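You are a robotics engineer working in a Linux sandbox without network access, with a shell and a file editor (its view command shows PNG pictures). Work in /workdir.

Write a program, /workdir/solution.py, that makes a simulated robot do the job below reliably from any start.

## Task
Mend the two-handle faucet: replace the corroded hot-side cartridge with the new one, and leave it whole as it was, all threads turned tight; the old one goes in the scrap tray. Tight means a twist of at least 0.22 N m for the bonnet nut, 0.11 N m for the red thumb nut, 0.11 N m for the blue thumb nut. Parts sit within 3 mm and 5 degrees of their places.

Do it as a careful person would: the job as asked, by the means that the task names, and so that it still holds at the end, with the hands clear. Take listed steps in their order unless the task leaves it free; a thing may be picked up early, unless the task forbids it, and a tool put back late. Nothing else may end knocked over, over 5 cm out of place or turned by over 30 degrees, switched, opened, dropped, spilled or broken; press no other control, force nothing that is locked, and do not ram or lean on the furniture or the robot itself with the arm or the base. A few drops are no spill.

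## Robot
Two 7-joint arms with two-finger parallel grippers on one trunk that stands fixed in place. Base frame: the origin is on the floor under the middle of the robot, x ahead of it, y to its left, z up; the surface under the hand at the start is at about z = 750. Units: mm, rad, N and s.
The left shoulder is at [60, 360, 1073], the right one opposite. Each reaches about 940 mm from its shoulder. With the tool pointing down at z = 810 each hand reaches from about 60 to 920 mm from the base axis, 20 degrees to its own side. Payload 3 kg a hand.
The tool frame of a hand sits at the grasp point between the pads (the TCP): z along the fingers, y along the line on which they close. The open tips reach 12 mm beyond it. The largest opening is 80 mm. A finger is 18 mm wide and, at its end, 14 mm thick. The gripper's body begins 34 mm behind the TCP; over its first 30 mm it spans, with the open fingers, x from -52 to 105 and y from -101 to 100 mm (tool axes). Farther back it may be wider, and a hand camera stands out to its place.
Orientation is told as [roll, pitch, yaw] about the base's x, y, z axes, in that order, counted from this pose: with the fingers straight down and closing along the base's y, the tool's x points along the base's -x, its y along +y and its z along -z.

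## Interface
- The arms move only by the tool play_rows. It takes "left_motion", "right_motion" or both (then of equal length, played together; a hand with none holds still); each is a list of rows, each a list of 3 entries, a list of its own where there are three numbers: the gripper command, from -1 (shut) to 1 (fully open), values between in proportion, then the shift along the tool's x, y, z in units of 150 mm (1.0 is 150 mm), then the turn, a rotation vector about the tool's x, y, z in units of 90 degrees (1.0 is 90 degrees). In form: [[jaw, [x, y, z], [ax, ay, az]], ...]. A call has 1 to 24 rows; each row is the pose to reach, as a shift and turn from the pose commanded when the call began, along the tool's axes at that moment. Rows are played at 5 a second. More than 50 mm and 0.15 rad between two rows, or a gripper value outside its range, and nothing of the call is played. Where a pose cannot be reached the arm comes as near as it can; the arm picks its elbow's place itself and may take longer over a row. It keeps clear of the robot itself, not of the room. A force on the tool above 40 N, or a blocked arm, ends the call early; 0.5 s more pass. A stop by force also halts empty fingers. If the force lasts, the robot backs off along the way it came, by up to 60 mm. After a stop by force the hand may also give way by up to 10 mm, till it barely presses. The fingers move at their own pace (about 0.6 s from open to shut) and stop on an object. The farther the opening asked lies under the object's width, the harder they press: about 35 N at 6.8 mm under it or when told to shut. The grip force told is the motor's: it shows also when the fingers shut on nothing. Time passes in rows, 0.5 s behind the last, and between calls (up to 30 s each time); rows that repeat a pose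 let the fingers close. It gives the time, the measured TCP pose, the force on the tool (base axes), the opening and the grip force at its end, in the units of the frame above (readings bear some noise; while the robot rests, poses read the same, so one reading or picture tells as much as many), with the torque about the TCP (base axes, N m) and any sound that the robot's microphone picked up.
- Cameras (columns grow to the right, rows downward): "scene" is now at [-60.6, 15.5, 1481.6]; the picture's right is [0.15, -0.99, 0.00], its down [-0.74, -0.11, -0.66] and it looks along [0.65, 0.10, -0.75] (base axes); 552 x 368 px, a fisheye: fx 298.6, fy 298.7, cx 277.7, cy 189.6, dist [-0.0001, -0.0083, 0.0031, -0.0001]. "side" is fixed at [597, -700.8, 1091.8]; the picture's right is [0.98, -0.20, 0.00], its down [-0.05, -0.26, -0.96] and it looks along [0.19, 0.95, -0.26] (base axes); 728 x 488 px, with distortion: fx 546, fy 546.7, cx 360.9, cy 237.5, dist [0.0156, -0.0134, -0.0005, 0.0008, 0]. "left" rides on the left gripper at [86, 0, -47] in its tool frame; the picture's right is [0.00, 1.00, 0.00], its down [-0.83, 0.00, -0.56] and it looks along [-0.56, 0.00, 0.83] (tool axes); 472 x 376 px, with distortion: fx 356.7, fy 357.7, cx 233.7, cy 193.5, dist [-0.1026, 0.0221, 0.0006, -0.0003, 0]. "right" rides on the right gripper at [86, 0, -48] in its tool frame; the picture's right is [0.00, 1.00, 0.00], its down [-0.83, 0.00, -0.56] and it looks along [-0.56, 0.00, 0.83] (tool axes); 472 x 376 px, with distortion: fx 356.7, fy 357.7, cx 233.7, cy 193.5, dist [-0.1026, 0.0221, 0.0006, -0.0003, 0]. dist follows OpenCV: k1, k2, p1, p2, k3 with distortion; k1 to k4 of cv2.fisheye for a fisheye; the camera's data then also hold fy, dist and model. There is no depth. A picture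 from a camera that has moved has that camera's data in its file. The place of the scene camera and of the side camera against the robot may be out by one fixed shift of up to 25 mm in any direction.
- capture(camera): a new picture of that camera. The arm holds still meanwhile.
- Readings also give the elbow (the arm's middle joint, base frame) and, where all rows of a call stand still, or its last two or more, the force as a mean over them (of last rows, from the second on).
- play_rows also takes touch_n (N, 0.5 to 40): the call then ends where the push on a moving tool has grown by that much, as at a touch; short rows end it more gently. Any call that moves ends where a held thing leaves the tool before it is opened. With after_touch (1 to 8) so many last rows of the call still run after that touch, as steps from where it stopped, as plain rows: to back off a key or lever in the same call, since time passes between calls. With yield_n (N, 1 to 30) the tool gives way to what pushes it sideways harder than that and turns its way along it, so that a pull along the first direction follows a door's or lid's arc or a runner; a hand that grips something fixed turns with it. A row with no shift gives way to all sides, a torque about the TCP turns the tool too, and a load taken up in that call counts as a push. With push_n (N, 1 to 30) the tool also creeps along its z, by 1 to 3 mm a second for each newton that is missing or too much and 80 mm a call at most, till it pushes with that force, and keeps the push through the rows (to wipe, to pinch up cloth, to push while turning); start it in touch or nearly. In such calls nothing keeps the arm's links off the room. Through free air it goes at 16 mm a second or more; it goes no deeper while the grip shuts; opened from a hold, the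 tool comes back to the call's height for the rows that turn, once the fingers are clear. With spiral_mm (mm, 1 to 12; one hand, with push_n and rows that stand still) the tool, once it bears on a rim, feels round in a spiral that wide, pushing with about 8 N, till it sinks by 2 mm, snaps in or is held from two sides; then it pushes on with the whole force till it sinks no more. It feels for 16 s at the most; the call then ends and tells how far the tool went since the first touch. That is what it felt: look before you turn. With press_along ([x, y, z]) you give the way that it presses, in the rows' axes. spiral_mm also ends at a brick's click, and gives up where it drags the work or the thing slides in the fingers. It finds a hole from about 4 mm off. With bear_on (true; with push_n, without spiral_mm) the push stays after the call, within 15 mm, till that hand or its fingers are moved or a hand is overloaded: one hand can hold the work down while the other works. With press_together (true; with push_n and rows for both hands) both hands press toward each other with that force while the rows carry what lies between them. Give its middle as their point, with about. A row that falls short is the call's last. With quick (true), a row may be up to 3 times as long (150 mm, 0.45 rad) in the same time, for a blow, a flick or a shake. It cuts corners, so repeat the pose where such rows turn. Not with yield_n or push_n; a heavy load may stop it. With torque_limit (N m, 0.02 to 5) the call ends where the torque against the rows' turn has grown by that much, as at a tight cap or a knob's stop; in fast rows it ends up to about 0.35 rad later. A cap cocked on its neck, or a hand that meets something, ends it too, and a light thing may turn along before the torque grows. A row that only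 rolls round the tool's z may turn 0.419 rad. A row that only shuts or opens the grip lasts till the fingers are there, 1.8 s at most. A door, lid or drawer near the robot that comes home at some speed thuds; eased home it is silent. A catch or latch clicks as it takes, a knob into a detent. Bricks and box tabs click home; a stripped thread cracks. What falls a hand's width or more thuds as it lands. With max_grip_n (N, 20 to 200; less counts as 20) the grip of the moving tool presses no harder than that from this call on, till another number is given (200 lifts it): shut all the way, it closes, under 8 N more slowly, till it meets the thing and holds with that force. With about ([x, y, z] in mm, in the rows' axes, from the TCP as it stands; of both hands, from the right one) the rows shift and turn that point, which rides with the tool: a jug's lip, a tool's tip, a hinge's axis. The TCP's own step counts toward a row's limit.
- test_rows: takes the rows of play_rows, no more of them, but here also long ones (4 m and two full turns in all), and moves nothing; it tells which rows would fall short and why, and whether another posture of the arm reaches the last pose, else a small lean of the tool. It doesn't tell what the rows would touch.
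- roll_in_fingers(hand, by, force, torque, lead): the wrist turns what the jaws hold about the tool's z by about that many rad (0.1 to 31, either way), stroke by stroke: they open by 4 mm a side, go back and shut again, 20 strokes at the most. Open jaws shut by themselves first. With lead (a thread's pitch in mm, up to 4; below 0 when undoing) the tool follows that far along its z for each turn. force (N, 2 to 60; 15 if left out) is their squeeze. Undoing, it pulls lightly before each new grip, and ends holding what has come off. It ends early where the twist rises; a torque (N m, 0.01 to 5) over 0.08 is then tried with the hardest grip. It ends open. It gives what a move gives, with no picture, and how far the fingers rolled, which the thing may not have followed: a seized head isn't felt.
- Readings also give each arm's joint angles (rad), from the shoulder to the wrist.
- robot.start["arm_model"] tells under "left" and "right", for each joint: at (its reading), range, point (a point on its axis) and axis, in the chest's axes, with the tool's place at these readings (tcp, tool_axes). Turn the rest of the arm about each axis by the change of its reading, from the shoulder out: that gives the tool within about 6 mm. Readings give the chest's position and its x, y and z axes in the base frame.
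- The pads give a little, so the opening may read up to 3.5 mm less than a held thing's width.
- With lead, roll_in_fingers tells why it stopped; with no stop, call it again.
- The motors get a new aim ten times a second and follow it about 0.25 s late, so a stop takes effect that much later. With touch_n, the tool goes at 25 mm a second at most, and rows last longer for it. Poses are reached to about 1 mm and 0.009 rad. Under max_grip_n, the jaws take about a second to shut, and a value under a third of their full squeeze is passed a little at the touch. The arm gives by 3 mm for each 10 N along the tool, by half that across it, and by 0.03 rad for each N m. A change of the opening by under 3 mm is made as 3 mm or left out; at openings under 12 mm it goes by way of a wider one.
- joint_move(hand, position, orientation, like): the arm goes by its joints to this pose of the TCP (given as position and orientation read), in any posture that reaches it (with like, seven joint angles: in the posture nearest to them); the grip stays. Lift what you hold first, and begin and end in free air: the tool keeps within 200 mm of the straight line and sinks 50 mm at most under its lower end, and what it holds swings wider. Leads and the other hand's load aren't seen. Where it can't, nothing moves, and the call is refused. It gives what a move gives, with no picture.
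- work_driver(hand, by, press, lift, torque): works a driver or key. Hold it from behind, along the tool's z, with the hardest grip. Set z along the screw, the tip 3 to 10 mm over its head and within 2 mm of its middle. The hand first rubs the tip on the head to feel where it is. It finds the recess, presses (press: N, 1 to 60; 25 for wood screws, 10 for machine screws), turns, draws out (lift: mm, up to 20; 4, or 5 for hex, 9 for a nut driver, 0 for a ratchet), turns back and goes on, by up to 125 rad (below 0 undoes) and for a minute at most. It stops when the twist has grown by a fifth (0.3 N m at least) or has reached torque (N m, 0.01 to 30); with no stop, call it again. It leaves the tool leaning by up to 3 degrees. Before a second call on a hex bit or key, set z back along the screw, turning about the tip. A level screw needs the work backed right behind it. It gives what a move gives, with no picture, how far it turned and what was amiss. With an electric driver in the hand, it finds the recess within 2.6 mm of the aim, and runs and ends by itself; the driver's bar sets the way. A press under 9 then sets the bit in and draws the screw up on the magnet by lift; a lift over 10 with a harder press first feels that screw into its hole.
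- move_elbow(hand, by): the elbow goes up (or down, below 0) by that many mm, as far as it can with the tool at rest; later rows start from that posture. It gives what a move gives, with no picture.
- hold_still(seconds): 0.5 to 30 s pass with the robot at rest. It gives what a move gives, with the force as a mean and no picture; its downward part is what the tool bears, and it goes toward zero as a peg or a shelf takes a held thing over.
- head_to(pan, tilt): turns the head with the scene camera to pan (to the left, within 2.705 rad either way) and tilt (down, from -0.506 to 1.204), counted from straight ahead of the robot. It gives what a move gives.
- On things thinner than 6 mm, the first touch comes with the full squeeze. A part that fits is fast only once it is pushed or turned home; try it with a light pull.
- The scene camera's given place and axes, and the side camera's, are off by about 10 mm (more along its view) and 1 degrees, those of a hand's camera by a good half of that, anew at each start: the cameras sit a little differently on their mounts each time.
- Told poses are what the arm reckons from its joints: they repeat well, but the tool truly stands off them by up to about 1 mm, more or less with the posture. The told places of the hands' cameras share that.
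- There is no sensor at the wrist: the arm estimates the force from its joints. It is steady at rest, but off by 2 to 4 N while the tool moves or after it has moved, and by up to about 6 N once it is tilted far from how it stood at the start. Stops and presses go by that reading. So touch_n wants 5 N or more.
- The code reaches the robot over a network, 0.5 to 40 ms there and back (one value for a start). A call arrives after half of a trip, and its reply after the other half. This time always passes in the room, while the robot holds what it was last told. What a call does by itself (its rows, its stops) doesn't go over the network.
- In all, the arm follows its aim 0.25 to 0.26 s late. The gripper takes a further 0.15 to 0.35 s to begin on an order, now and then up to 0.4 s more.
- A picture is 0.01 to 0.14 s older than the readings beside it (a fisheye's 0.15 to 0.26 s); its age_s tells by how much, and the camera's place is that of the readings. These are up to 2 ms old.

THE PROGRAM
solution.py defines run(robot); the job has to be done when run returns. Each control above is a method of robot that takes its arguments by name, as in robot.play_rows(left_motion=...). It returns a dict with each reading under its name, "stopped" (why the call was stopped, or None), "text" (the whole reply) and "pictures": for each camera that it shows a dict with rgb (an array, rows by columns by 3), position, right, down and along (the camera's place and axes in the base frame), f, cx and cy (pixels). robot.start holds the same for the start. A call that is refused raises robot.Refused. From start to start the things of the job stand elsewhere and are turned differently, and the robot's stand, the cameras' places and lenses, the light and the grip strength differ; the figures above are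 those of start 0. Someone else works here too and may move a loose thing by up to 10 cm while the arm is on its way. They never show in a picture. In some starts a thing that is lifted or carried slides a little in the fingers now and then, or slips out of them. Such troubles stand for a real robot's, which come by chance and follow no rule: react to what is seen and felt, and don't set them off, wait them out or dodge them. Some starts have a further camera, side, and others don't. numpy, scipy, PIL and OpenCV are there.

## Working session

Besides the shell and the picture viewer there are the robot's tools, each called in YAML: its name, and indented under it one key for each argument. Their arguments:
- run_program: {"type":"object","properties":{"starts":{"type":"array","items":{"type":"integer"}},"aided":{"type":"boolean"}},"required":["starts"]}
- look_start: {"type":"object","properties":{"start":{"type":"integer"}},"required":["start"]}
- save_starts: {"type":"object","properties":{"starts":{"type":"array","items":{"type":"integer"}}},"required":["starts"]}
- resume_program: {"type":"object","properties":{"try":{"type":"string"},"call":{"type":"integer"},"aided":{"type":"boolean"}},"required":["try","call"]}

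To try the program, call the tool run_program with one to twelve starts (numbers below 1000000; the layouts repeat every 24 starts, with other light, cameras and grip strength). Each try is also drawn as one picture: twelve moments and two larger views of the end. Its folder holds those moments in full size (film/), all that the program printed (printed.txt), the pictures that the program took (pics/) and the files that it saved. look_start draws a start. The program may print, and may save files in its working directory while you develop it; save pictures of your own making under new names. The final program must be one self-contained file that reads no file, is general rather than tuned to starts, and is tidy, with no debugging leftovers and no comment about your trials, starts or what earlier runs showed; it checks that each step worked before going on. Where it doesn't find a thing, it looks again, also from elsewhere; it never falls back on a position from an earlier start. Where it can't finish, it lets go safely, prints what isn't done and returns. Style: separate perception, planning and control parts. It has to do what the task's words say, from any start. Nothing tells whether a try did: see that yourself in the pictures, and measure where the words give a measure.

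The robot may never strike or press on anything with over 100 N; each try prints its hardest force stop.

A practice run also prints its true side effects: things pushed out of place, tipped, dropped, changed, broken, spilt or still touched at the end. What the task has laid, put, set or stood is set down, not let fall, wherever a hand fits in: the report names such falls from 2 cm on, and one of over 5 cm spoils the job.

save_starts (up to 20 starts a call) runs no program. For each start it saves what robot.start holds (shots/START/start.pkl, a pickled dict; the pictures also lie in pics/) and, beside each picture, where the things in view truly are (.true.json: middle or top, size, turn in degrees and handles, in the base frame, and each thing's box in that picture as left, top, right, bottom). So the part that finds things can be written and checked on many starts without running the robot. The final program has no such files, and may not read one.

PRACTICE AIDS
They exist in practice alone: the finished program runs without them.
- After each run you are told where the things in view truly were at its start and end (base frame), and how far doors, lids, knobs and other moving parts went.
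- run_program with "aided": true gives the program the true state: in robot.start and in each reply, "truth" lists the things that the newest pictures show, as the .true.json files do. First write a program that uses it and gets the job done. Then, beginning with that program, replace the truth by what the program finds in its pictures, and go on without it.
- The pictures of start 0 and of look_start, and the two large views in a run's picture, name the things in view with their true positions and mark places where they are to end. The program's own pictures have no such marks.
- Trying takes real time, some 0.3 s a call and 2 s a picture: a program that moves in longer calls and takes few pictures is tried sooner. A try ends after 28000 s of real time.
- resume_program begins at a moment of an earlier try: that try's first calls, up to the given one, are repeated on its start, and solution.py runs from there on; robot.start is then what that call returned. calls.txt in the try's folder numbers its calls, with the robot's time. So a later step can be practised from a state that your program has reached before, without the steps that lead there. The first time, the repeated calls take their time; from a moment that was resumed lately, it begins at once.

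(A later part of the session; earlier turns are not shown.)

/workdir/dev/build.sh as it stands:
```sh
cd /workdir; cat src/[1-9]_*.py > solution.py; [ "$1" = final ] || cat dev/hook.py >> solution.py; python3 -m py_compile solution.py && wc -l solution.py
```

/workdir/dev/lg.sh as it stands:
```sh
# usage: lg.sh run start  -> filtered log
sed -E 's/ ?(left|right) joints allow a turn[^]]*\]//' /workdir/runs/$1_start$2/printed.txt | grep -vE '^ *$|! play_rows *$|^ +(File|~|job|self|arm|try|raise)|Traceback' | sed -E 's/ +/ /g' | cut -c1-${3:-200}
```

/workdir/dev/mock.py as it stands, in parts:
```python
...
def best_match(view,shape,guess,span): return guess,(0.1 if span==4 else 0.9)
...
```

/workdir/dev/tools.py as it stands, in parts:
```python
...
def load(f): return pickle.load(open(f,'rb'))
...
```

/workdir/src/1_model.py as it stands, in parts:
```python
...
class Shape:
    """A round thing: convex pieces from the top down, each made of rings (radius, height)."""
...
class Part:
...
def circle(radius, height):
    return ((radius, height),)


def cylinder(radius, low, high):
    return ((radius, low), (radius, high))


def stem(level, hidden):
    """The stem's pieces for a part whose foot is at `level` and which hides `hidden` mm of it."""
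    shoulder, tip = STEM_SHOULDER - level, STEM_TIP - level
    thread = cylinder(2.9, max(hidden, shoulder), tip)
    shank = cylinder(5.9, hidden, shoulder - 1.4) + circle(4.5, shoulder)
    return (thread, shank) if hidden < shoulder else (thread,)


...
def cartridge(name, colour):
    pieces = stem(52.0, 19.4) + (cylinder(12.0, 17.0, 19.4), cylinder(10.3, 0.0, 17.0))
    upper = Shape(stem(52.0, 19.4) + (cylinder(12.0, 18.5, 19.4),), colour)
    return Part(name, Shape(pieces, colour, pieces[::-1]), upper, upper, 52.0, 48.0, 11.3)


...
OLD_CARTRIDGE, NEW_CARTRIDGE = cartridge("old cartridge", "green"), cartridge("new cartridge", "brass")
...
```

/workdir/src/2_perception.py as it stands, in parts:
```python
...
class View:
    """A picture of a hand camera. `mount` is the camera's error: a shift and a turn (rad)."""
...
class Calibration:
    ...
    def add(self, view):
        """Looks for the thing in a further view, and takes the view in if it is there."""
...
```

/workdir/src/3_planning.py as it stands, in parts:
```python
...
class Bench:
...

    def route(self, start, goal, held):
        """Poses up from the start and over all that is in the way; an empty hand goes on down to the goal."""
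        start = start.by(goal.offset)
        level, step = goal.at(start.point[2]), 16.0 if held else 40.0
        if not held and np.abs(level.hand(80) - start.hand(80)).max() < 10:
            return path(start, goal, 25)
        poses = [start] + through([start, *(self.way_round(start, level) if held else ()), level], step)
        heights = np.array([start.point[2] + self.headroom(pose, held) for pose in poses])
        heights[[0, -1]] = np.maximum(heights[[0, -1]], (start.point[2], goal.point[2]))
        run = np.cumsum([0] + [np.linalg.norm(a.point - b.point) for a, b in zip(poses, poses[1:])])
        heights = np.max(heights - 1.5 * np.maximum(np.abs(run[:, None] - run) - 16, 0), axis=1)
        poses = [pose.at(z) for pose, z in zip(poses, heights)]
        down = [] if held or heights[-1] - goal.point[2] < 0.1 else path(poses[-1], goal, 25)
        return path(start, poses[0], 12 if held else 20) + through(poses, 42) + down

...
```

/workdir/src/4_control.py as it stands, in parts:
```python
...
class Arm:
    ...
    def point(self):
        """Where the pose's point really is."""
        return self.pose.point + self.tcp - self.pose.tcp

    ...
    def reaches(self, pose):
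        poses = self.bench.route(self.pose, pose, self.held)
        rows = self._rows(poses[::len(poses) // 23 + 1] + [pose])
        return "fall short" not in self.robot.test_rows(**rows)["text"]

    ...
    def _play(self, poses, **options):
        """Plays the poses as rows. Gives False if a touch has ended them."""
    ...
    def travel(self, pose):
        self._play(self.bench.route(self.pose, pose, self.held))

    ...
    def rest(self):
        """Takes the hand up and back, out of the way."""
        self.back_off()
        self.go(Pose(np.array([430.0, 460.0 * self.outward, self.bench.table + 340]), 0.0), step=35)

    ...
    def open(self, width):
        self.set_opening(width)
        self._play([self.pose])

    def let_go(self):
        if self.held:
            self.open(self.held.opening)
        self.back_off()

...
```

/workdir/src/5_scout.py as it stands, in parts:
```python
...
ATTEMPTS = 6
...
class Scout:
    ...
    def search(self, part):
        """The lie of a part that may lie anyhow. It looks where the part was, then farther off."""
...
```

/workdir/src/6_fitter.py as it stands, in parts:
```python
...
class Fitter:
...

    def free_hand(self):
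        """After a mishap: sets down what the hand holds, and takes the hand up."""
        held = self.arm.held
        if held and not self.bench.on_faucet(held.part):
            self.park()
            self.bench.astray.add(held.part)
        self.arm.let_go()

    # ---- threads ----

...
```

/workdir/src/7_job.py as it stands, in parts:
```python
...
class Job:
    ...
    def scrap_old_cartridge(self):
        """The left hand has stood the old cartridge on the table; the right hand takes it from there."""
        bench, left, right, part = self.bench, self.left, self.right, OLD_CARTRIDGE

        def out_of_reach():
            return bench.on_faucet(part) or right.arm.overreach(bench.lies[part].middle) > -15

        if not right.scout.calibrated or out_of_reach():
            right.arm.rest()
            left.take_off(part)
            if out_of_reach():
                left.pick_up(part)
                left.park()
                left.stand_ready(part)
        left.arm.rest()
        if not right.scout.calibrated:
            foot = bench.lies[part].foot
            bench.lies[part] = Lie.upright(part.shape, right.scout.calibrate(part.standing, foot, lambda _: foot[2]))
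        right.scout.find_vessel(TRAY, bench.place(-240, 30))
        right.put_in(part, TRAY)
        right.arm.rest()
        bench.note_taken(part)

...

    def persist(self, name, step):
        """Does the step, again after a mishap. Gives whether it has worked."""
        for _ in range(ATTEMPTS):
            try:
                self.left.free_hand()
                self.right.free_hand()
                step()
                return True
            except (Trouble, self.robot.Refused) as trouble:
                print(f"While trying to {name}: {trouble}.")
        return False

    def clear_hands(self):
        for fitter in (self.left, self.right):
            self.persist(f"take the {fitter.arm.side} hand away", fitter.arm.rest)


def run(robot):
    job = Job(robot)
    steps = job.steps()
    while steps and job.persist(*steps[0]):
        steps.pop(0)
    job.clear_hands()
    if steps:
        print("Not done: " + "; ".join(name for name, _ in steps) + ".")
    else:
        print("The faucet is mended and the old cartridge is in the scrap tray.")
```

View /workdir/pics/v3.png

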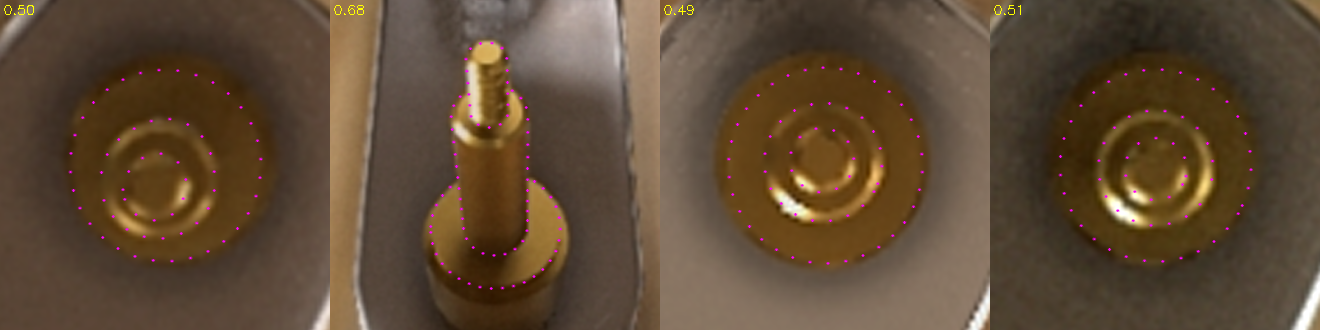

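```bash
cd /workdir; python3 - <<'EOF'
def sub(f,a,b):
    s=open(f).read(); assert s.count(a)==1,(f,a,s.count(a)); open(f,'w').write(s.replace(a,b))
sub('src/1_model.py','''    return Part(name, Shape(pieces, colour, pieces[::-1]), upper, upper, 52.0, 48.0, 11.3)''',
'''    in_socket = Shape(stem(52.0, 19.4) + (circle(12.0, 19.4) + cylinder(13.7, 6.0, 16.5),), colour)
    return Part(name, Shape(pieces, colour, pieces[::-1]), upper, in_socket, 52.0, 48.0, 11.3)''')
sub('src/3_planning.py','''    def route(self, start, goal, held):
        """Poses up from the start and over all that is in the way; an empty hand goes on down to the goal."""''',
'''    def route(self, start, goal, held, drawn_in):
        """Poses up from the start and over all that is in the way; an empty hand goes on down to the goal.

        `drawn_in` brings a pose on the way within the arm's reach.
        """''')
sub('src/3_planning.py','''        heights = np.array([start.point[2] + self.headroom''','''        poses[1:-1] = map(drawn_in, poses[1:-1])
        heights = np.array([start.point[2] + self.headroom''')
sub('src/4_control.py','''        poses = self.bench.route(self.pose, pose, self.held)
''','''        poses = self.bench.route(self.pose, pose, self.held, self.drawn_in)
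''')
sub('src/4_control.py','''self._play(self.bench.route(self.pose, pose, self.held))''','''self._play(self.bench.route(self.pose, pose, self.held, self.drawn_in))''')
EOF
cat > dev/v3.py <<'EOF'
exec(open('/workdir/dev/tools.py').read())
import re
ims=[]
for r in ['019_start36']+[f'013_start{s}' for s in (1,2,5,11,13,17,20,22)]:
    for l in open(f'/workdir/runs/{r}/printed.txt'):
        m=re.search(r'best_match S3(brass|green) \[([^]]*)\] 8 -> \(\[([^]]*)\],([\d.]+)\) p(\d+)',l)
        if m and 800<float(m[2].split()[2])<804:
            part=NEW_CARTRIDGE if m[1]=='brass' else OLD_CARTRIDGE
            d=load(f'/workdir/runs/{r}/p{int(m[5]):03d}.pkl'); v=View(d['pic'],d['mount']); g=np.array(m[2].split(),float)
            t=[t for t in d['truth'] if t['name'].startswith('new c' if m[1]=='brass' else 'corr')]
            if not t or t[0]['centre'][2]<830: 
                print(r,'absent',m[1],m[4],best_match(v,part.standing,g,4)[1]); continue
            foot,s=best_match(v,part.fitted,g,8); print(r,m[1],'old',m[3],m[4],'new',foot,round(s,2),'true',t[0]['centre'][:2])
EOF
python3 dev/v3.py
```

```text
(no output)
```

```bash
cd /workdir; sed -i 's/best_match S3/best_match +S3/' dev/v3.py; python3 dev/v3.py
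```

```text
019_start36 green old 773.1 160.7 802.2 0.75 new [773.03 160.54 802.2 ] 0.64 true [773.0, 162.0]
019_start36 absent brass 0.82 0.3773183948230756
019_start36 brass old 773.3 160.1 802.2 0.68 new [773.26 160.45 802.2 ] 0.65 true [773.0, 161.0]
019_start36 brass old 772.9 160.  802.2 0.50 new [773.09 160.45 802.2 ] 0.58 true [773.0, 161.0]
013_start1 green old 773.2 162.7 802.  0.76 new [773.12 162.64 802.  ] 0.65 true [773.0, 162.0]
013_start1 brass old 773.  162.9 802.  0.51 new [774.79 154.27 802.  ] 0.37 true [773.0, 213.0]
013_start1 brass old 774.3 161.8 802.  0.53 new [773.92 162.39 802.  ] 0.63 true [773.0, 162.0]
013_start2 green old 773.1 160.4 802.5 0.76 new [773.07 160.34 802.5 ] 0.64 true [773.0, 162.0]
013_start2 brass old 773.  160.5 802.5 0.54 new [774.14 151.37 802.5 ] 0.36 true [773.0, 212.0]
013_start2 brass old 773.2 160.7 802.5 0.55 new [773.07 160.36 802.5 ] 0.63 true [773.0, 162.0]
013_start5 green old 772.2 212.7 801.1 0.73 new [772.2  212.62 801.1 ] 0.63 true [772.0, 212.0]
013_start5 brass old 772.5 212.1 801.1 0.75 new [772.53 214.29 801.1 ] 0.3 true [771.0, 263.0]
013_start5 brass old 772.2 211.7 801.1 0.49 new [771.82 212.1  801.1 ] 0.57 true [772.0, 211.0]
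013_start11 green old 773.6 261.7 802.5 0.75 new [773.51 261.78 802.5 ] 0.65 true [773.0, 262.0]
013_start11 brass old 773.2 260.9 802.5 0.66 new [772.8 254.  802.5] 0.34 true [774.0, 313.0]
013_start11 brass old 772.6 260.3 802.5 0.51 new [772.17 260.79 802.5 ] 0.57 true [774.0, 262.0]
013_start13 green old 772.9 161.  801.9 0.72 new [772.76 160.92 801.9 ] 0.61 true [772.0, 162.0]
013_start13 brass old 773.  159.9 801.9 0.53 new [774.26 151.78 801.9 ] 0.38 true [772.0, 213.0]
013_start13 brass old 772.9 160.9 801.9 0.54 new [772.42 161.1  801.9 ] 0.61 true [773.0, 162.0]
013_start17 green old 772.9 162.8 801.5 0.75 new [772.9  162.87 801.5 ] 0.63 true [773.0, 162.0]
013_start17 brass old 772.6 162.  801.5 0.68 new [773.02 154.45 801.5 ] 0.35 true [774.0, 213.0]
013_start17 brass old 773.1 163.6 801.5 0.50 new [772.88 163.9  801.5 ] 0.57 true [773.0, 162.0]
013_start20 green old 774.3 160.2 802.3 0.75 new [774.3  160.17 802.3 ] 0.64 true [773.0, 162.0]
013_start20 brass old 774.4 160.2 802.3 0.67 new [772.27 151.3  802.3 ] 0.35 true [775.0, 212.0]
013_start20 brass old 773.7 160.3 802.3 0.55 new [773.58 160.55 802.3 ] 0.63 true [773.0, 161.0]
013_start22 green old 774.4  62.  802.1 0.75 new [774.36  62.01 802.1 ] 0.63 true [774.0, 62.0]
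013_start22 brass old 774.9  61.4 802.1 0.66 new [774.91  54.39 802.1 ] 0.33 true [774.0, 114.0]
013_start22 brass old 773.6  62.  802.1 0.52 new [773.28  61.93 802.1 ] 0.58 true [773.0, 62.0]
```

```bash
cd /workdir; python3 - <<'EOF'
def sub(f,a,b):
    s=open(f).read(); assert s.count(a)==1,(f,a,s.count(a)); open(f,'w').write(s.replace(a,b))
s=open('src/7_job.py').read()
i=s.index('    def persist(')
s=s[:i]+'''    def clear_hands(self):
        self.left.withdraw()
        self.right.withdraw()

    def persist(self, name, step):
        """Does the step; after a mishap it clears the hands and begins it anew. Gives whether it has worked."""
        for attempt in range(ATTEMPTS):
            try:
                if attempt:
                    self.clear_hands()
                step()
                return True
            except (Trouble, self.robot.Refused) as trouble:
                print(f"While trying to {name}: {trouble}.")
        return False


def run(robot):
    job = Job(robot)
    steps = job.steps()
    while steps and job.persist(*steps[0]):
        steps.pop(0)
    job.persist("take the hands away", job.clear_hands)
    if steps:
        print("Not done: " + "; ".join(name for name, _ in steps) + ".")
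    else:
        print("The faucet is mended and the old cartridge is in the scrap tray.")
'''
s=s.replace('''        if not right.scout.calibrated or out_of_reach():
            right.arm.rest()
''','''        if not right.scout.calibrated or out_of_reach():
''')
open('src/7_job.py','w').write(s)
sub('src/6_fitter.py','''    def free_hand(self):
        """After a mishap: sets down what the hand holds, and takes the hand up."""''','''    def withdraw(self):
        """Sets down what the hand holds, and takes the hand out of the way."""''')
sub('src/6_fitter.py','''            self.bench.astray.add(held.part)
        self.arm.let_go()
''','''            self.bench.astray.add(held.part)
        self.arm.let_go()
        self.arm.rest()
''')
EOF
python3 dev/mock.py 1 0.1 | tail -20; bash dev/build.sh
```

```text
  set red thumb nut [638.  100.  758.5] lean 0 yaw 0 tilt 0->0
  set handle [638.  170.  763.2] lean 0 yaw 0 tilt 0->0
  set trim cover [638.  240.  766.6] lean 0 yaw 90 tilt 40->40
  set bonnet nut [638. 300. 759.] lean 0 yaw 90 tilt 40->40
  set old cartridge [ 638.  -190.   785.8] lean 0 yaw -90 tilt 0->0
  set old cartridge [ 740.  -280.   789.8] lean 0 yaw 0 tilt 0->0
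   drop trim cover [824.8 104.8 802.6] 180 -166
While trying to fit the trim cover: the trim cover has slipped out of the fingers.
  set trim cover [593.  240.  775.5] lean 97 yaw -150 tilt -15->68
  set trim cover [593.  240.  769.5] lean 7 yaw -150 tilt -15->68
The faucet is mended and the old cartridge is in the scrap tray.
sim 830 calls 600 cpu 5
1659 solution.py
```

run_program:
  starts: [46,43,53,59,37,38,39,40,41,42,44,45]
  aided: true

```text
start 46: the program ran to its end; ended at 854 s after 609 calls; force stops 0; side effects: none; picture: runs/020_start46/film.png
truly, at the start (base frame, mm): two-handle faucet middle [730.0, -40.0, 816.0], turned -90.0 degrees; new cartridge middle [766.0, 205.0, 790.0], turned -1.0 degrees; trim cover middle [773.0, 62.0, 818.0], turned -90.0 degrees; faucet handle middle [773.0, 62.0, 852.0], turned -90.0 degrees; trim cover middle [773.0, -142.0, 818.0], turned -90.0 degrees; faucet handle middle [773.0, -142.0, 852.0], turned -90.0 degrees; red thumb nut middle [773.0, 62.0, 874.0], turned -90.0 degrees; blue thumb nut middle [773.0, -142.0, 874.0], turned -90.0 degrees; scrap tray inside top [740.0, -280.0, 754.0], turned -90.0 degrees; spares dish middle [766.0, 205.0, 757.0], turned -91.0 degrees; scrap tray middle [740.0, -280.0, 761.0], turned -90.0 degrees
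truly, at the end (base frame, mm): two-handle faucet middle [731.0, -38.0, 816.0], turned -90.0 degrees; new cartridge middle [774.0, 64.0, 838.0], turned -1.0 degrees; trim cover middle [775.0, 63.0, 818.0], turned -90.0 degrees; faucet handle middle [775.0, 64.0, 852.0], turned -90.0 degrees; trim cover middle [773.0, -140.0, 818.0], turned -90.0 degrees; faucet handle middle [773.0, -140.0, 852.0], turned -91.0 degrees; red thumb nut middle [774.0, 63.0, 874.0], turned 152.0 degrees; blue thumb nut middle [773.0, -140.0, 874.0], turned -108.0 degrees; corroded hot-side cartridge middle [736.0, -283.0, 790.0], turned -90.0 degrees; scrap tray inside top [740.0, -280.0, 754.0], turned -90.0 degrees
truly, parts that move: brown carton back bottom flap turns from 90 (shut) to 0 (open) degrees: 0 at the start, 0 to 0 on the way, 0 at the end; brown carton front bottom flap turns from 90 (shut) to 0 (open) degrees: 0 at the start, 0 to 0 on the way, 0 at the end; brown carton left bottom flap turns from 90 (shut) to 0 (open) degrees: 0 at the start, 0 to 0 on the way, 0 at the end

start 43: the program ran to its end; ended at 398 s after 490 calls; force stops 0; side effects: tap nut hot is still touched; picture: runs/020_start43/film.png
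truly, at the start (base frame, mm): two-handle faucet middle [730.0, 10.0, 816.0], turned -90.0 degrees; new cartridge middle [756.0, 235.0, 790.0], turned 3.0 degrees; trim cover middle [773.0, 112.0, 818.0], turned -90.0 degrees; faucet handle middle [773.0, 112.0, 852.0], turned -90.0 degrees; trim cover middle [773.0, -92.0, 818.0], turned -90.0 degrees; faucet handle middle [773.0, -92.0, 852.0], turned -90.0 degrees; red thumb nut middle [773.0, 112.0, 874.0], turned -90.0 degrees; blue thumb nut middle [773.0, -92.0, 874.0], turned -90.0 degrees; scrap tray inside top [740.0, -230.0, 754.0], turned -90.0 degrees; spares dish middle [756.0, 235.0, 757.0], turned -87.0 degrees; scrap tray middle [740.0, -230.0, 761.0], turned -90.0 degrees
truly, at the end (base frame, mm): two-handle faucet middle [730.0, 11.0, 816.0], turned -90.0 degrees; new cartridge middle [756.0, 235.0, 790.0], turned 3.0 degrees; trim cover middle [637.0, 290.0, 766.0], turned -90.0 degrees; faucet handle middle [638.0, 221.0, 763.0], turned -90.0 degrees; trim cover middle [773.0, -91.0, 818.0], turned -90.0 degrees; faucet handle middle [773.0, -91.0, 852.0], turned -90.0 degrees; bonnet nut middle [638.0, 350.0, 759.0], turned -105.0 degrees; red thumb nut middle [637.0, 150.0, 758.0], turned 104.0 degrees; blue thumb nut middle [773.0, -91.0, 874.0], turned -90.0 degrees; corroded hot-side cartridge middle [773.0, 112.0, 838.0], turned -90.0 degrees; scrap tray inside top [740.0, -230.0, 754.0], turned -90.0 degrees; spares dish middle [756.0, 235.0, 757.0], turned -87.0 degrees; brown carton left bottom flap middle [725.0, 355.0, 457.0], turned to 0.0 degrees (shut 90.0, open 0.0); brown carton front bottom flap middle [721.0, 320.0, 450.0], turned to 0.0 degrees (shut 90.0, open 0.0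); teal t-shirt middle [714.0, 691.0, 736.0], its own corners (two of the hem, then the upper outer ends) [[812.0, 648.0, 692.0], [780.0, 667.0, 691.0], [811.0, 731.0, 721.0], [810.0, 717.0, 694.0]], the middle of its top edge [655.0, 712.0, 769.0], 12% lying open; brown carton back bottom flap middle [721.0, 150.0, 460.0], turned to 0.0 degrees (shut 90.0, open 0.0)
truly, parts that move: brown carton back bottom flap turns from 90 (shut) to 0 (open) degrees: 0 at the start, 0 to 0 on the way, 0 at the end; brown carton right bottom flap turns from 90 (shut) to 0 (open) degrees: -0 at the start, -0 to -0 on the way, -0 at the end; brown carton front bottom flap turns from 90 (shut) to 0 (open) degrees: 0 at the start, 0 to 0 on the way, 0 at the end; brown carton left bottom flap turns from 90 (shut) to 0 (open) degrees: 0 at the start, 0 to 0 on the way, 0 at the end

start 53: the program ran to its end; ended at 826 s after 619 calls; force stops 0; side effects: none; picture: runs/020_start53/film.png
truly, at the start (base frame, mm): two-handle faucet middle [730.0, 110.0, 816.0], turned -90.0 degrees; new cartridge middle [771.0, 354.0, 790.0], turned -15.0 degrees; trim cover middle [773.0, 212.0, 818.0], turned -90.0 degrees; faucet handle middle [773.0, 212.0, 852.0], turned -90.0 degrees; trim cover middle [773.0, 8.0, 818.0], turned -90.0 degrees; faucet handle middle [773.0, 8.0, 852.0], turned -90.0 degrees; red thumb nut middle [773.0, 212.0, 874.0], turned -90.0 degrees; blue thumb nut middle [773.0, 8.0, 874.0], turned -90.0 degrees; scrap tray inside top [740.0, -130.0, 754.0], turned -90.0 degrees; scrap tray middle [740.0, -130.0, 761.0], turned -90.0 degrees
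truly, at the end (base frame, mm): two-handle faucet middle [728.0, 111.0, 816.0], turned -89.0 degrees; new cartridge middle [769.0, 213.0, 838.0], turned -11.0 degrees; trim cover middle [768.0, 214.0, 818.0], turned -90.0 degrees; faucet handle middle [769.0, 213.0, 852.0], turned -90.0 degrees; trim cover middle [772.0, 10.0, 818.0], turned -89.0 degrees; faucet handle middle [772.0, 10.0, 852.0], turned -90.0 degrees; red thumb nut middle [769.0, 213.0, 874.0], turned 159.0 degrees; blue thumb nut middle [772.0, 10.0, 874.0], turned -107.0 degrees; corroded hot-side cartridge middle [735.0, -130.0, 790.0], turned -90.0 degrees; scrap tray inside top [740.0, -130.0, 754.0], turned -90.0 degrees
truly, parts that move: brown carton back bottom flap turns from 90 (shut) to 0 (open) degrees: 0 at the start, 0 to 0 on the way, 0 at the end; brown carton front bottom flap turns from 90 (shut) to 0 (open) degrees: 0 at the start, 0 to 0 on the way, 0 at the end; brown carton left bottom flap turns from 90 (shut) to 0 (open) degrees: 0 at the start, 0 to 0 on the way, 0 at the end

start 59: the program ran to its end; ended at 803 s after 591 calls; force stops 0; side effects: none; picture: runs/020_start59/film.png
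truly, at the start (base frame, mm): two-handle faucet middle [730.0, 160.0, 816.0], turned -90.0 degrees; new cartridge middle [758.0, 413.0, 790.0], turned -32.0 degrees; trim cover middle [773.0, 262.0, 818.0], turned -90.0 degrees; faucet handle middle [773.0, 262.0, 852.0], turned -90.0 degrees; trim cover middle [773.0, 58.0, 818.0], turned -90.0 degrees; faucet handle middle [773.0, 58.0, 852.0], turned -90.0 degrees; red thumb nut middle [773.0, 262.0, 874.0], turned -90.0 degrees; blue thumb nut middle [773.0, 58.0, 874.0], turned -90.0 degrees; scrap tray inside top [740.0, -80.0, 754.0], turned -90.0 degrees; scrap tray middle [740.0, -80.0, 761.0], turned -90.0 degrees
truly, at the end (base frame, mm): two-handle faucet middle [730.0, 160.0, 816.0], turned -90.0 degrees; new cartridge middle [772.0, 263.0, 838.0], turned -32.0 degrees; trim cover middle [771.0, 262.0, 818.0], turned -89.0 degrees; faucet handle middle [771.0, 263.0, 852.0], turned -91.0 degrees; trim cover middle [773.0, 59.0, 818.0], turned -90.0 degrees; faucet handle middle [773.0, 59.0, 852.0], turned -90.0 degrees; red thumb nut middle [772.0, 262.0, 874.0], turned 157.0 degrees; blue thumb nut middle [773.0, 59.0, 874.0], turned -107.0 degrees; corroded hot-side cartridge middle [736.0, -81.0, 790.0], turned -90.0 degrees; scrap tray inside top [740.0, -80.0, 754.0], turned -90.0 degrees
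truly, parts that move: brown carton back bottom flap turns from 90 (shut) to 0 (open) degrees: 0 at the start, 0 to 0 on the way, 0 at the end; brown carton right bottom flap turns from 90 (shut) to 0 (open) degrees: -0 at the start, -0 to -0 on the way, -0 at the end; brown carton front bottom flap turns from 90 (shut) to 0 (open) degrees: 0 at the start, 0 to 0 on the way, 0 at the end; brown carton left bottom flap turns from 90 (shut) to 0 (open) degrees: 0 at the start, 0 to 0 on the way, 0 at the end

start 37: the program ran to its end; ended at 894 s after 628 calls; force stops 0; side effects: none; picture: runs/020_start37/film.png
truly, at the start (base frame, mm): two-handle faucet middle [730.0, 60.0, 816.0], turned -90.0 degrees; new cartridge middle [764.0, 313.0, 790.0], turned 19.0 degrees; trim cover middle [773.0, 162.0, 818.0], turned -90.0 degrees; faucet handle middle [773.0, 162.0, 852.0], turned -90.0 degrees; trim cover middle [773.0, -42.0, 818.0], turned -90.0 degrees; faucet handle middle [773.0, -42.0, 852.0], turned -90.0 degrees; red thumb nut middle [773.0, 162.0, 874.0], turned -90.0 degrees; blue thumb nut middle [773.0, -42.0, 874.0], turned -90.0 degrees; scrap tray inside top [740.0, -180.0, 754.0], turned -90.0 degrees; spares dish middle [764.0, 313.0, 757.0], turned -71.0 degrees; scrap tray middle [740.0, -180.0, 761.0], turned -90.0 degrees
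truly, at the end (base frame, mm): two-handle faucet middle [731.0, 62.0, 816.0], turned -90.0 degrees; new cartridge middle [774.0, 163.0, 838.0], turned 18.0 degrees; trim cover middle [775.0, 162.0, 818.0], turned -90.0 degrees; faucet handle middle [775.0, 162.0, 852.0], turned -96.0 degrees; trim cover middle [773.0, -40.0, 818.0], turned -90.0 degrees; faucet handle middle [773.0, -40.0, 852.0], turned -91.0 degrees; red thumb nut middle [774.0, 163.0, 874.0], turned 160.0 degrees; blue thumb nut middle [773.0, -40.0, 874.0], turned -102.0 degrees; corroded hot-side cartridge middle [734.0, -180.0, 790.0], turned -90.0 degrees; scrap tray inside top [740.0, -180.0, 754.0], turned -90.0 degrees
truly, parts that move: brown carton back bottom flap turns from 90 (shut) to 0 (open) degrees: 0 at the start, 0 to 0 on the way, 0 at the end; brown carton front bottom flap turns from 90 (shut) to 0 (open) degrees: 0 at the start, 0 to 0 on the way, 0 at the end; brown carton left bottom flap turns from 90 (shut) to 0 (open) degrees: 0 at the start, 0 to 0 on the way, 0 at the end

start 38: the program ran to its end; ended at 900 s after 621 calls; force stops 0; side effects: none; picture: runs/020_start38/film.png
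truly, at the start (base frame, mm): two-handle faucet middle [730.0, 60.0, 816.0], turned -90.0 degrees; new cartridge middle [750.0, 315.0, 790.0], turned 4.0 degrees; trim cover middle [773.0, 162.0, 818.0], turned -90.0 degrees; faucet handle middle [773.0, 162.0, 852.0], turned -90.0 degrees; trim cover middle [773.0, -42.0, 818.0], turned -90.0 degrees; faucet handle middle [773.0, -42.0, 852.0], turned -90.0 degrees; red thumb nut middle [773.0, 162.0, 874.0], turned -90.0 degrees; blue thumb nut middle [773.0, -42.0, 874.0], turned -90.0 degrees; scrap tray inside top [740.0, -180.0, 754.0], turned -90.0 degrees; scrap tray middle [740.0, -180.0, 761.0], turned -90.0 degrees; spares dish middle [750.0, 315.0, 757.0], turned -86.0 degrees
truly, at the end (base frame, mm): two-handle faucet middle [729.0, 59.0, 816.0], turned -90.0 degrees; new cartridge middle [771.0, 161.0, 838.0], turned 4.0 degrees; trim cover middle [771.0, 161.0, 818.0], turned -90.0 degrees; faucet handle middle [772.0, 160.0, 852.0], turned -92.0 degrees; trim cover middle [772.0, -42.0, 818.0], turned -90.0 degrees; faucet handle middle [773.0, -42.0, 852.0], turned -90.0 degrees; red thumb nut middle [771.0, 161.0, 874.0], turned 167.0 degrees; blue thumb nut middle [773.0, -42.0, 874.0], turned -100.0 degrees; corroded hot-side cartridge middle [737.0, -180.0, 790.0], turned -90.0 degrees; scrap tray inside top [740.0, -180.0, 754.0], turned -90.0 degrees
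truly, parts that move: brown carton back bottom flap turns from 90 (shut) to 0 (open) degrees: 0 at the start, 0 to 0 on the way, 0 at the end; brown carton front bottom flap turns from 90 (shut) to 0 (open) degrees: 0 at the start, 0 to 0 on the way, 0 at the end; brown carton left bottom flap turns from 90 (shut) to 0 (open) degrees: 0 at the start, 0 to 0 on the way, 0 at the end

start 39: the program ran to its end; ended at 847 s after 597 calls; force stops 0; side effects: none; picture: runs/020_start39/film.png
truly, at the start (base frame, mm): two-handle faucet middle [730.0, 60.0, 816.0], turned -90.0 degrees; new cartridge middle [780.0, 313.0, 790.0], turned 13.0 degrees; trim cover middle [773.0, 162.0, 818.0], turned -90.0 degrees; faucet handle middle [773.0, 162.0, 852.0], turned -90.0 degrees; trim cover middle [773.0, -42.0, 818.0], turned -90.0 degrees; faucet handle middle [773.0, -42.0, 852.0], turned -90.0 degrees; red thumb nut middle [773.0, 162.0, 874.0], turned -90.0 degrees; blue thumb nut middle [773.0, -42.0, 874.0], turned -90.0 degrees; scrap tray inside top [740.0, -180.0, 754.0], turned -90.0 degrees; scrap tray middle [740.0, -180.0, 761.0], turned -90.0 degrees; spares dish middle [780.0, 313.0, 757.0], turned -77.0 degrees
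truly, at the end (base frame, mm): two-handle faucet middle [730.0, 63.0, 816.0], turned -90.0 degrees; new cartridge middle [774.0, 164.0, 838.0], turned 12.0 degrees; trim cover middle [774.0, 164.0, 818.0], turned -90.0 degrees; faucet handle middle [774.0, 164.0, 852.0], turned -90.0 degrees; trim cover middle [773.0, -39.0, 818.0], turned -90.0 degrees; faucet handle middle [773.0, -39.0, 852.0], turned -90.0 degrees; red thumb nut middle [774.0, 164.0, 874.0], turned 152.0 degrees; blue thumb nut middle [773.0, -39.0, 874.0], turned -105.0 degrees; corroded hot-side cartridge middle [735.0, -181.0, 790.0], turned -90.0 degrees; scrap tray inside top [740.0, -180.0, 754.0], turned -90.0 degrees
truly, parts that move: brown carton back bottom flap turns from 90 (shut) to 0 (open) degrees: 0 at the start, 0 to 0 on the way, 0 at the end; brown carton front bottom flap turns from 90 (shut) to 0 (open) degrees: 0 at the start, 0 to 0 on the way, 0 at the end; brown carton left bottom flap turns from 90 (shut) to 0 (open) degrees: 0 at the start, 0 to 0 on the way, 0 at the end

start 40: the program ran to its end; ended at 889 s after 624 calls; force stops 0; side effects: none; picture: runs/020_start40/film.png
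truly, at the start (base frame, mm): two-handle faucet middle [730.0, 60.0, 816.0], turned -90.0 degrees; new cartridge middle [751.0, 283.0, 790.0], turned -3.0 degrees; trim cover middle [773.0, 162.0, 818.0], turned -90.0 degrees; faucet handle middle [773.0, 162.0, 852.0], turned -90.0 degrees; trim cover middle [773.0, -42.0, 818.0], turned -90.0 degrees; faucet handle middle [773.0, -42.0, 852.0], turned -90.0 degrees; red thumb nut middle [773.0, 162.0, 874.0], turned -90.0 degrees; blue thumb nut middle [773.0, -42.0, 874.0], turned -90.0 degrees; scrap tray inside top [740.0, -180.0, 754.0], turned -90.0 degrees; spares dish middle [751.0, 283.0, 757.0], turned -93.0 degrees; scrap tray middle [740.0, -180.0, 761.0], turned -90.0 degrees
truly, at the end (base frame, mm): two-handle faucet middle [732.0, 62.0, 816.0], turned -91.0 degrees; new cartridge middle [776.0, 163.0, 838.0], turned -4.0 degrees; trim cover middle [777.0, 163.0, 818.0], turned -89.0 degrees; faucet handle middle [776.0, 163.0, 852.0], turned -92.0 degrees; trim cover middle [774.0, -40.0, 818.0], turned -91.0 degrees; faucet handle middle [774.0, -40.0, 852.0], turned -91.0 degrees; red thumb nut middle [776.0, 163.0, 874.0], turned -107.0 degrees; blue thumb nut middle [774.0, -40.0, 874.0], turned -100.0 degrees; corroded hot-side cartridge middle [733.0, -182.0, 790.0], turned -90.0 degrees; scrap tray inside top [740.0, -180.0, 754.0], turned -90.0 degrees
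truly, parts that move: brown carton back bottom flap turns from 90 (shut) to 0 (open) degrees: 0 at the start, 0 to 0 on the way, 0 at the end; brown carton front bottom flap turns from 90 (shut) to 0 (open) degrees: 0 at the start, 0 to 0 on the way, 0 at the end; brown carton left bottom flap turns from 90 (shut) to 0 (open) degrees: 0 at the start, 0 to 0 on the way, 0 at the end

start 41: the program ran to its end; ended at 824 s after 599 calls; force stops 0; side effects: none; picture: runs/020_start41/film.png
truly, at the start (base frame, mm): two-handle faucet middle [730.0, 60.0, 816.0], turned -90.0 degrees; new cartridge middle [754.0, 308.0, 790.0], turned 11.0 degrees; trim cover middle [773.0, 162.0, 818.0], turned -90.0 degrees; faucet handle middle [773.0, 162.0, 852.0], turned -90.0 degrees; trim cover middle [773.0, -42.0, 818.0], turned -90.0 degrees; faucet handle middle [773.0, -42.0, 852.0], turned -90.0 degrees; red thumb nut middle [773.0, 162.0, 874.0], turned -90.0 degrees; blue thumb nut middle [773.0, -42.0, 874.0], turned -90.0 degrees; scrap tray inside top [740.0, -180.0, 754.0], turned -90.0 degrees; scrap tray middle [740.0, -180.0, 761.0], turned -90.0 degrees; spares dish middle [754.0, 308.0, 757.0], turned -79.0 degrees
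truly, at the end (base frame, mm): two-handle faucet middle [731.0, 61.0, 816.0], turned -90.0 degrees; new cartridge middle [774.0, 162.0, 838.0], turned 11.0 degrees; trim cover middle [774.0, 163.0, 818.0], turned -90.0 degrees; faucet handle middle [774.0, 163.0, 852.0], turned -90.0 degrees; trim cover middle [773.0, -40.0, 818.0], turned -90.0 degrees; faucet handle middle [773.0, -41.0, 852.0], turned -90.0 degrees; red thumb nut middle [774.0, 163.0, 874.0], turned 159.0 degrees; blue thumb nut middle [773.0, -41.0, 874.0], turned -104.0 degrees; corroded hot-side cartridge middle [736.0, -181.0, 790.0], turned -90.0 degrees; scrap tray inside top [740.0, -180.0, 754.0], turned -90.0 degrees
truly, parts that move: brown carton back bottom flap turns from 90 (shut) to 0 (open) degrees: 0 at the start, 0 to 0 on the way, 0 at the end; brown carton front bottom flap turns from 90 (shut) to 0 (open) degrees: 0 at the start, 0 to 0 on the way, 0 at the end; brown carton left bottom flap turns from 90 (shut) to 0 (open) degrees: 0 at the start, 0 to 0 on the way, 0 at the end

start 42: the program ran to its end; ended at 2063 s after 1660 calls; force stops 0; side effects: none; picture: runs/020_start42/film.png
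truly, at the start (base frame, mm): two-handle faucet middle [730.0, 60.0, 816.0], turned -90.0 degrees; new cartridge middle [769.0, 304.0, 790.0], turned 27.0 degrees; trim cover middle [773.0, 162.0, 818.0], turned -90.0 degrees; faucet handle middle [773.0, 162.0, 852.0], turned -90.0 degrees; trim cover middle [773.0, -42.0, 818.0], turned -90.0 degrees; faucet handle middle [773.0, -42.0, 852.0], turned -90.0 degrees; red thumb nut middle [773.0, 162.0, 874.0], turned -90.0 degrees; blue thumb nut middle [773.0, -42.0, 874.0], turned -90.0 degrees; scrap tray inside top [740.0, -180.0, 754.0], turned -90.0 degrees; scrap tray middle [740.0, -180.0, 761.0], turned -90.0 degrees; spares dish middle [769.0, 304.0, 757.0], turned -63.0 degrees
truly, at the end (base frame, mm): two-handle faucet middle [727.0, 68.0, 816.0], turned -89.0 degrees; new cartridge middle [768.0, 170.0, 838.0], turned 27.0 degrees; trim cover middle [769.0, 169.0, 818.0], turned -90.0 degrees; faucet handle middle [768.0, 170.0, 852.0], turned -95.0 degrees; trim cover middle [771.0, -33.0, 818.0], turned -89.0 degrees; faucet handle middle [771.0, -33.0, 852.0], turned -89.0 degrees; red thumb nut middle [768.0, 170.0, 874.0], turned -10.0 degrees; blue thumb nut middle [771.0, -33.0, 874.0], turned -89.0 degrees; corroded hot-side cartridge middle [737.0, -180.0, 790.0], turned -91.0 degrees; scrap tray inside top [740.0, -180.0, 754.0], turned -90.0 degrees
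truly, parts that move: brown carton back bottom flap turns from 90 (shut) to 0 (open) degrees: 0 at the start, 0 to 0 on the way, 0 at the end; brown carton front bottom flap turns from 90 (shut) to 0 (open) degrees: 0 at the start, 0 to 0 on the way, 0 at the end; brown carton left bottom flap turns from 90 (shut) to 0 (open) degrees: 0 at the start, 0 to 0 on the way, 0 at the end

start 44: the program ran to its end; ended at 839 s after 602 calls; force stops 0; side effects: none; picture: runs/020_start44/film.png
truly, at the start (base frame, mm): two-handle faucet middle [730.0, 60.0, 816.0], turned -90.0 degrees; new cartridge middle [770.0, 306.0, 790.0], turned -8.0 degrees; trim cover middle [773.0, 162.0, 818.0], turned -90.0 degrees; faucet handle middle [773.0, 162.0, 852.0], turned -90.0 degrees; trim cover middle [773.0, -42.0, 818.0], turned -90.0 degrees; faucet handle middle [773.0, -42.0, 852.0], turned -90.0 degrees; red thumb nut middle [773.0, 162.0, 874.0], turned -90.0 degrees; blue thumb nut middle [773.0, -42.0, 874.0], turned -90.0 degrees; scrap tray inside top [740.0, -180.0, 754.0], turned -90.0 degrees; scrap tray middle [740.0, -180.0, 761.0], turned -90.0 degrees; spares dish middle [770.0, 306.0, 757.0], turned -98.0 degrees
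truly, at the end (base frame, mm): two-handle faucet middle [729.0, 61.0, 816.0], turned -90.0 degrees; new cartridge middle [772.0, 162.0, 838.0], turned -9.0 degrees; trim cover middle [771.0, 162.0, 818.0], turned -90.0 degrees; faucet handle middle [771.0, 161.0, 852.0], turned -90.0 degrees; trim cover middle [772.0, -40.0, 818.0], turned -90.0 degrees; faucet handle middle [772.0, -41.0, 852.0], turned -90.0 degrees; red thumb nut middle [772.0, 162.0, 874.0], turned 156.0 degrees; blue thumb nut middle [772.0, -41.0, 874.0], turned -103.0 degrees; corroded hot-side cartridge middle [736.0, -181.0, 790.0], turned -90.0 degrees; scrap tray inside top [740.0, -180.0, 754.0], turned -90.0 degrees
truly, parts that move: brown carton back bottom flap turns from 90 (shut) to 0 (open) degrees: 0 at the start, 0 to 0 on the way, 0 at the end; brown carton front bottom flap turns from 90 (shut) to 0 (open) degrees: 0 at the start, 0 to 0 on the way, 0 at the end; brown carton left bottom flap turns from 90 (shut) to 0 (open) degrees: 0 at the start, 0 to 0 on the way, 0 at the end

start 45: the program ran to its end; ended at 842 s after 602 calls; force stops 0; side effects: none; picture: runs/020_start45/film.png
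truly, at the start (base frame, mm): two-handle faucet middle [730.0, 10.0, 816.0], turned -90.0 degrees; new cartridge middle [765.0, 255.0, 790.0], turned -12.0 degrees; trim cover middle [773.0, 112.0, 818.0], turned -90.0 degrees; faucet handle middle [773.0, 112.0, 852.0], turned -90.0 degrees; trim cover middle [773.0, -92.0, 818.0], turned -90.0 degrees; faucet handle middle [773.0, -92.0, 852.0], turned -90.0 degrees; red thumb nut middle [773.0, 112.0, 874.0], turned -90.0 degrees; blue thumb nut middle [773.0, -92.0, 874.0], turned -90.0 degrees; scrap tray inside top [740.0, -230.0, 754.0], turned -90.0 degrees; scrap tray middle [740.0, -230.0, 761.0], turned -90.0 degrees; teal t-shirt middle [714.0, 691.0, 736.0], its own corners (two of the hem, then the upper outer ends) [[812.0, 648.0, 692.0], [780.0, 667.0, 691.0], [811.0, 731.0, 721.0], [810.0, 717.0, 694.0]], the middle of its top edge [655.0, 712.0, 769.0], 12% lying open
truly, at the end (base frame, mm): two-handle faucet middle [728.0, 11.0, 816.0], turned -89.0 degrees; new cartridge middle [769.0, 114.0, 838.0], turned -11.0 degrees; trim cover middle [768.0, 113.0, 818.0], turned -88.0 degrees; faucet handle middle [768.0, 114.0, 852.0], turned -90.0 degrees; trim cover middle [772.0, -89.0, 818.0], turned -89.0 degrees; faucet handle middle [772.0, -90.0, 852.0], turned -89.0 degrees; red thumb nut middle [769.0, 113.0, 874.0], turned 165.0 degrees; blue thumb nut middle [772.0, -90.0, 874.0], turned -108.0 degrees; corroded hot-side cartridge middle [736.0, -230.0, 790.0], turned -89.0 degrees; scrap tray inside top [740.0, -230.0, 754.0], turned -90.0 degrees
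truly, parts that move: brown carton back bottom flap turns from 90 (shut) to 0 (open) degrees: 0 at the start, 0 to 0 on the way, 0 at the end; brown carton front bottom flap turns from 90 (shut) to 0 (open) degrees: 0 at the start, 0 to 0 on the way, 0 at the end; brown carton left bottom flap turns from 90 (shut) to 0 (open) degrees: 0 at the start, 0 to 0 on the way, 0 at the end
```

```bash
cd /workdir; for s in 46 43 53 59 37 38 39 40 41 42 44 45; do echo "== $s"; bash dev/lg.sh 020 $s 200 | grep -E 'While|Not done|mended|spiral|END| ! |search|Error' | uniq | head -24; done
```

```text
== 46
The faucet is mended and the old cartridge is in the scrap tray.
 853.8 #609 END rt=2745
== 43
 347.5 #218 search L bonnet nut -> Lie[636.7 350.3 759.5]l1b120 
While trying to take off the bonnet nut: there is no place for the bonnet nut.
While trying to take the hands away: there is no place for the bonnet nut.
Not done: take off the bonnet nut; take off the old cartridge; put the old cartridge in the scrap tray; fit the new cartridge; fit the bonnet nut; fit the trim cover; fit the handle; fit the red thumb
 358.8 #490 END rt=2553
== 53
The faucet is mended and the old cartridge is in the scrap tray.
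 825.6 #619 END rt=2808
== 59
The faucet is mended and the old cartridge is in the scrap tray.
 802.9 #591 END rt=2720
== 37
While trying to fit the handle: the handle is no longer in its place.
 730.1 #504 search L handle -> Lie[653.6 325.2 764.9]l1b-65 
The faucet is mended and the old cartridge is in the scrap tray.
 894.4 #628 END rt=2799
== 38
While trying to fit the handle: the handle is no longer in its place.
 738.7 #504 search L handle -> Lie[601.7 332.4 763.8]l0b24 
 795.1 #535 ! play_rows the left tool went since the first touch: [-0.1, 0.0, -0.2] stopped in row 3 (left hand): it sank and bears again, or is held from two sides; the commanded pose is now the meas
 795.1 #535 spiral_in L -> None pt=[771. 161.1 868.5] e=[-0. -0. 0.] gap=20.8 F=[ 2.9 -0.4 1.7]
The faucet is mended and the old cartridge is in the scrap tray.
 900.2 #621 END rt=2827
== 39
The faucet is mended and the old cartridge is in the scrap tray.
 846.7 #597 END rt=2664
== 40
 433.8 #277 ! play_rows the left tool went since the first touch: [-0.3, -0.4, -4.7] stopped in row 3 (left hand): it sank and bears again, or is held from two sides; the commanded pose is now the mea
 433.8 #277 spiral_in L -> None pt=[775.1 161.8 812.7] e=[-0. 0. 0.] gap=34.4 F=[-2.1 -1. 2.1]
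While trying to fit the handle: the handle is no longer in its place.
 726.2 #500 search L handle -> Lie[649.6 319.9 764. ]l0b2 
The faucet is mended and the old cartridge is in the scrap tray.
 889.0 #624 END rt=2828
== 41
The faucet is mended and the old cartridge is in the scrap tray.
 824.1 #599 END rt=2809
== 42
 735.8 #513 ! play_rows the left tool went since the first touch: [0.0, -0.9, -5.3] stopped in row 3 (left hand): it sank and bears again, or is held from two sides; the commanded pose is now the meas
 735.8 #513 spiral_in L -> None pt=[770.2 163.8 868.1] e=[0. 0. 0.] gap=21.2 F=[-0.2 0.2 1.9]
While trying to fit the red thumb nut: the red thumb nut does not get tight.
While trying to fit the red thumb nut: the red thumb nut does not come off.
While trying to fit the red thumb nut: the red thumb nut does not get tight.
Not done: fit the red thumb nut; make sure that the blue thumb nut is tight.
2063.4 #1660 END rt=6332
== 44
The faucet is mended and the old cartridge is in the scrap tray.
 839.4 #602 END rt=2687
== 45
The faucet is mended and the old cartridge is in the scrap tray.
 841.5 #602 END rt=2720
```

```bash
cd /workdir; bash dev/lg.sh 020 43 220 | sed -n '/STEP take off the bonnet/,$p' | head -50
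```

```text
 155.9 #110 STEP take off the bonnet nut rt=572
 158.2 #112 T bonnet nu(773,112,817 y-90 t0)
 158.2 #112 best_match S3brass [772. 112.4 807.4] 8 -> ([772.3 112.4 807.4],0.82) p22
 162.3 #114 sink L 807.35 -> -1.21 pt=[772.6 113.1 806.1] e=[ 0.3 0.7 -1.2] gap=49.6 F=[-1.4 -0.1 -1. ]
 163.8 #115 close_on L G(bonnet nut,P[772.3 112.4 807.4]y115t40,w35/50) 30.00 -> None pt=[772.2 112.3 807.4] e=[ 0.1 -0.4 -0.2] gap=35.3 F=[-0.5 -2. -1.3] off=[-8.9 0. 13.9]
 167.4 #120 stroke L 144.98 1.50 -> True pt=[771.9 112.3 807.7] e=[-0.2 -0.5 -0. ] gap=35.3 F=[-0.1 -3.7 1.1]
 167.4 #120 T bonnet nu(773,112,818 y-60 t0)
 174.7 #124 T bonnet nu(773,112,818 y0 t0)
 181.4 #128 T bonnet nu(773,112,818 y61 t0)
 188.1 #132 T bonnet nu(773,112,818 y121 t0)
 195.4 #136 T bonnet nu(773,112,819 y-179 t0)
 203.8 #140 T bonnet nu(773,112,819 y-118 t0)
 210.6 #144 T bonnet nu(773,112,819 y-58 t0)
 217.2 #148 T bonnet nu(773,112,819 y2 t0)
 224.0 #152 T bonnet nu(773,112,820 y62 t0)
 230.4 #156 T bonnet nu(773,112,820 y123 t0)
 237.1 #160 T bonnet nu(773,112,820 y-177 t0)
 244.8 #164 T bonnet nu(773,112,820 y-116 t0)
 251.8 #168 T bonnet nu(773,112,821 y-55 t0)
 258.2 #172 T bonnet nu(773,112,821 y5 t0)
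 265.0 #176 T bonnet nu(773,112,821 y66 t0)
 271.6 #180 T bonnet nu(773,112,821 y126 t0)
 278.2 #184 T bonnet nu(773,112,822 y-173 t0)
 284.6 #188 T bonnet nu(773,112,822 y-112 t0)
 291.4 #192 T bonnet nu(773,113,822 y-52 t0)
 292.9 #194 pulls_free L -> True pt=[772.2 113.2 817.3] e=[-0.1 0.6 -0.1] gap=34.6 F=[-2.3 0.6 -2.9]
 292.9 #194 T bonnet nu(773,113,827 y-52 t0)
 298.4 #196 T bonnet nu(645,337,811 y-102 t1)
 299.1 #197 T bonnet nu(637,350,810 y-105 t1)
 305.2 #199 sink L 749.35 -> 3.97 pt=[637.1 350.5 753.3] e=[-0.2 0.1 0. ] gap=34.4 F=[-2.9 0.1 -1.1]
 305.2 #199 T bonnet nu(638,350,759 y-105 t0)
 308.0 #201 set_down L -> None P[637.3 350.4 892.3]y90t40
 319.2 #209 best_lie bonnet nut -> (Lie[636.7 350.4 759.5]l1b101,0.71) p26
 347.5 #218 best_lie bonnet nut -> (Lie[636.7 350.3 759.5]l1b120,0.73) p30
 347.5 #218 search L bonnet nut -> Lie[636.7 350.3 759.5]l1b120 
 357.3 #237 sink L 749.35 -> -0.05 pt=[637.5 349.9 749.3] e=[ 0.8 -0.3 -0.1] gap=49.6 F=[-1.7 -0.6 0.2]
 358.8 #238 close_on L G(bonnet nut,P[636.7 350.2 749.4]y-120t0,w35/50) -> None pt=[637.5 349.8 749.4] e=[ 0.9 -0.2 -0.1] gap=34.6 F=[-1.4 -0.6 0.3] off=[-0.2 0. 13.4]
 358.8 #259 X set_down Trouble there is no place for the bonnet nut
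While trying to take off the bonnet nut: there is no place for the bonnet nut.
 358.8 #280 X set_down Trouble there is no place for the bonnet nut
While trying to take off the bonnet nut: there is no place for the bonnet nut.
 358.8 #301 X set_down Trouble there is no place for the bonnet nut
While trying to take off the bonnet nut: there is no place for the bonnet nut.
 358.8 #322 X set_down Trouble there is no place for the bonnet nut
While trying to take off the bonnet nut: there is no place for the bonnet nut.
 358.8 #343 X set_down Trouble there is no place for the bonnet nut
While trying to take off the bonnet nut: there is no place for the bonnet nut.
 358.8 #364 X set_down Trouble there is no place for the bonnet nut
While trying to take off the bonnet nut: there is no place for the bonnet nut.
 358.8 #385 X set_down Trouble there is no place for the bonnet nut
```

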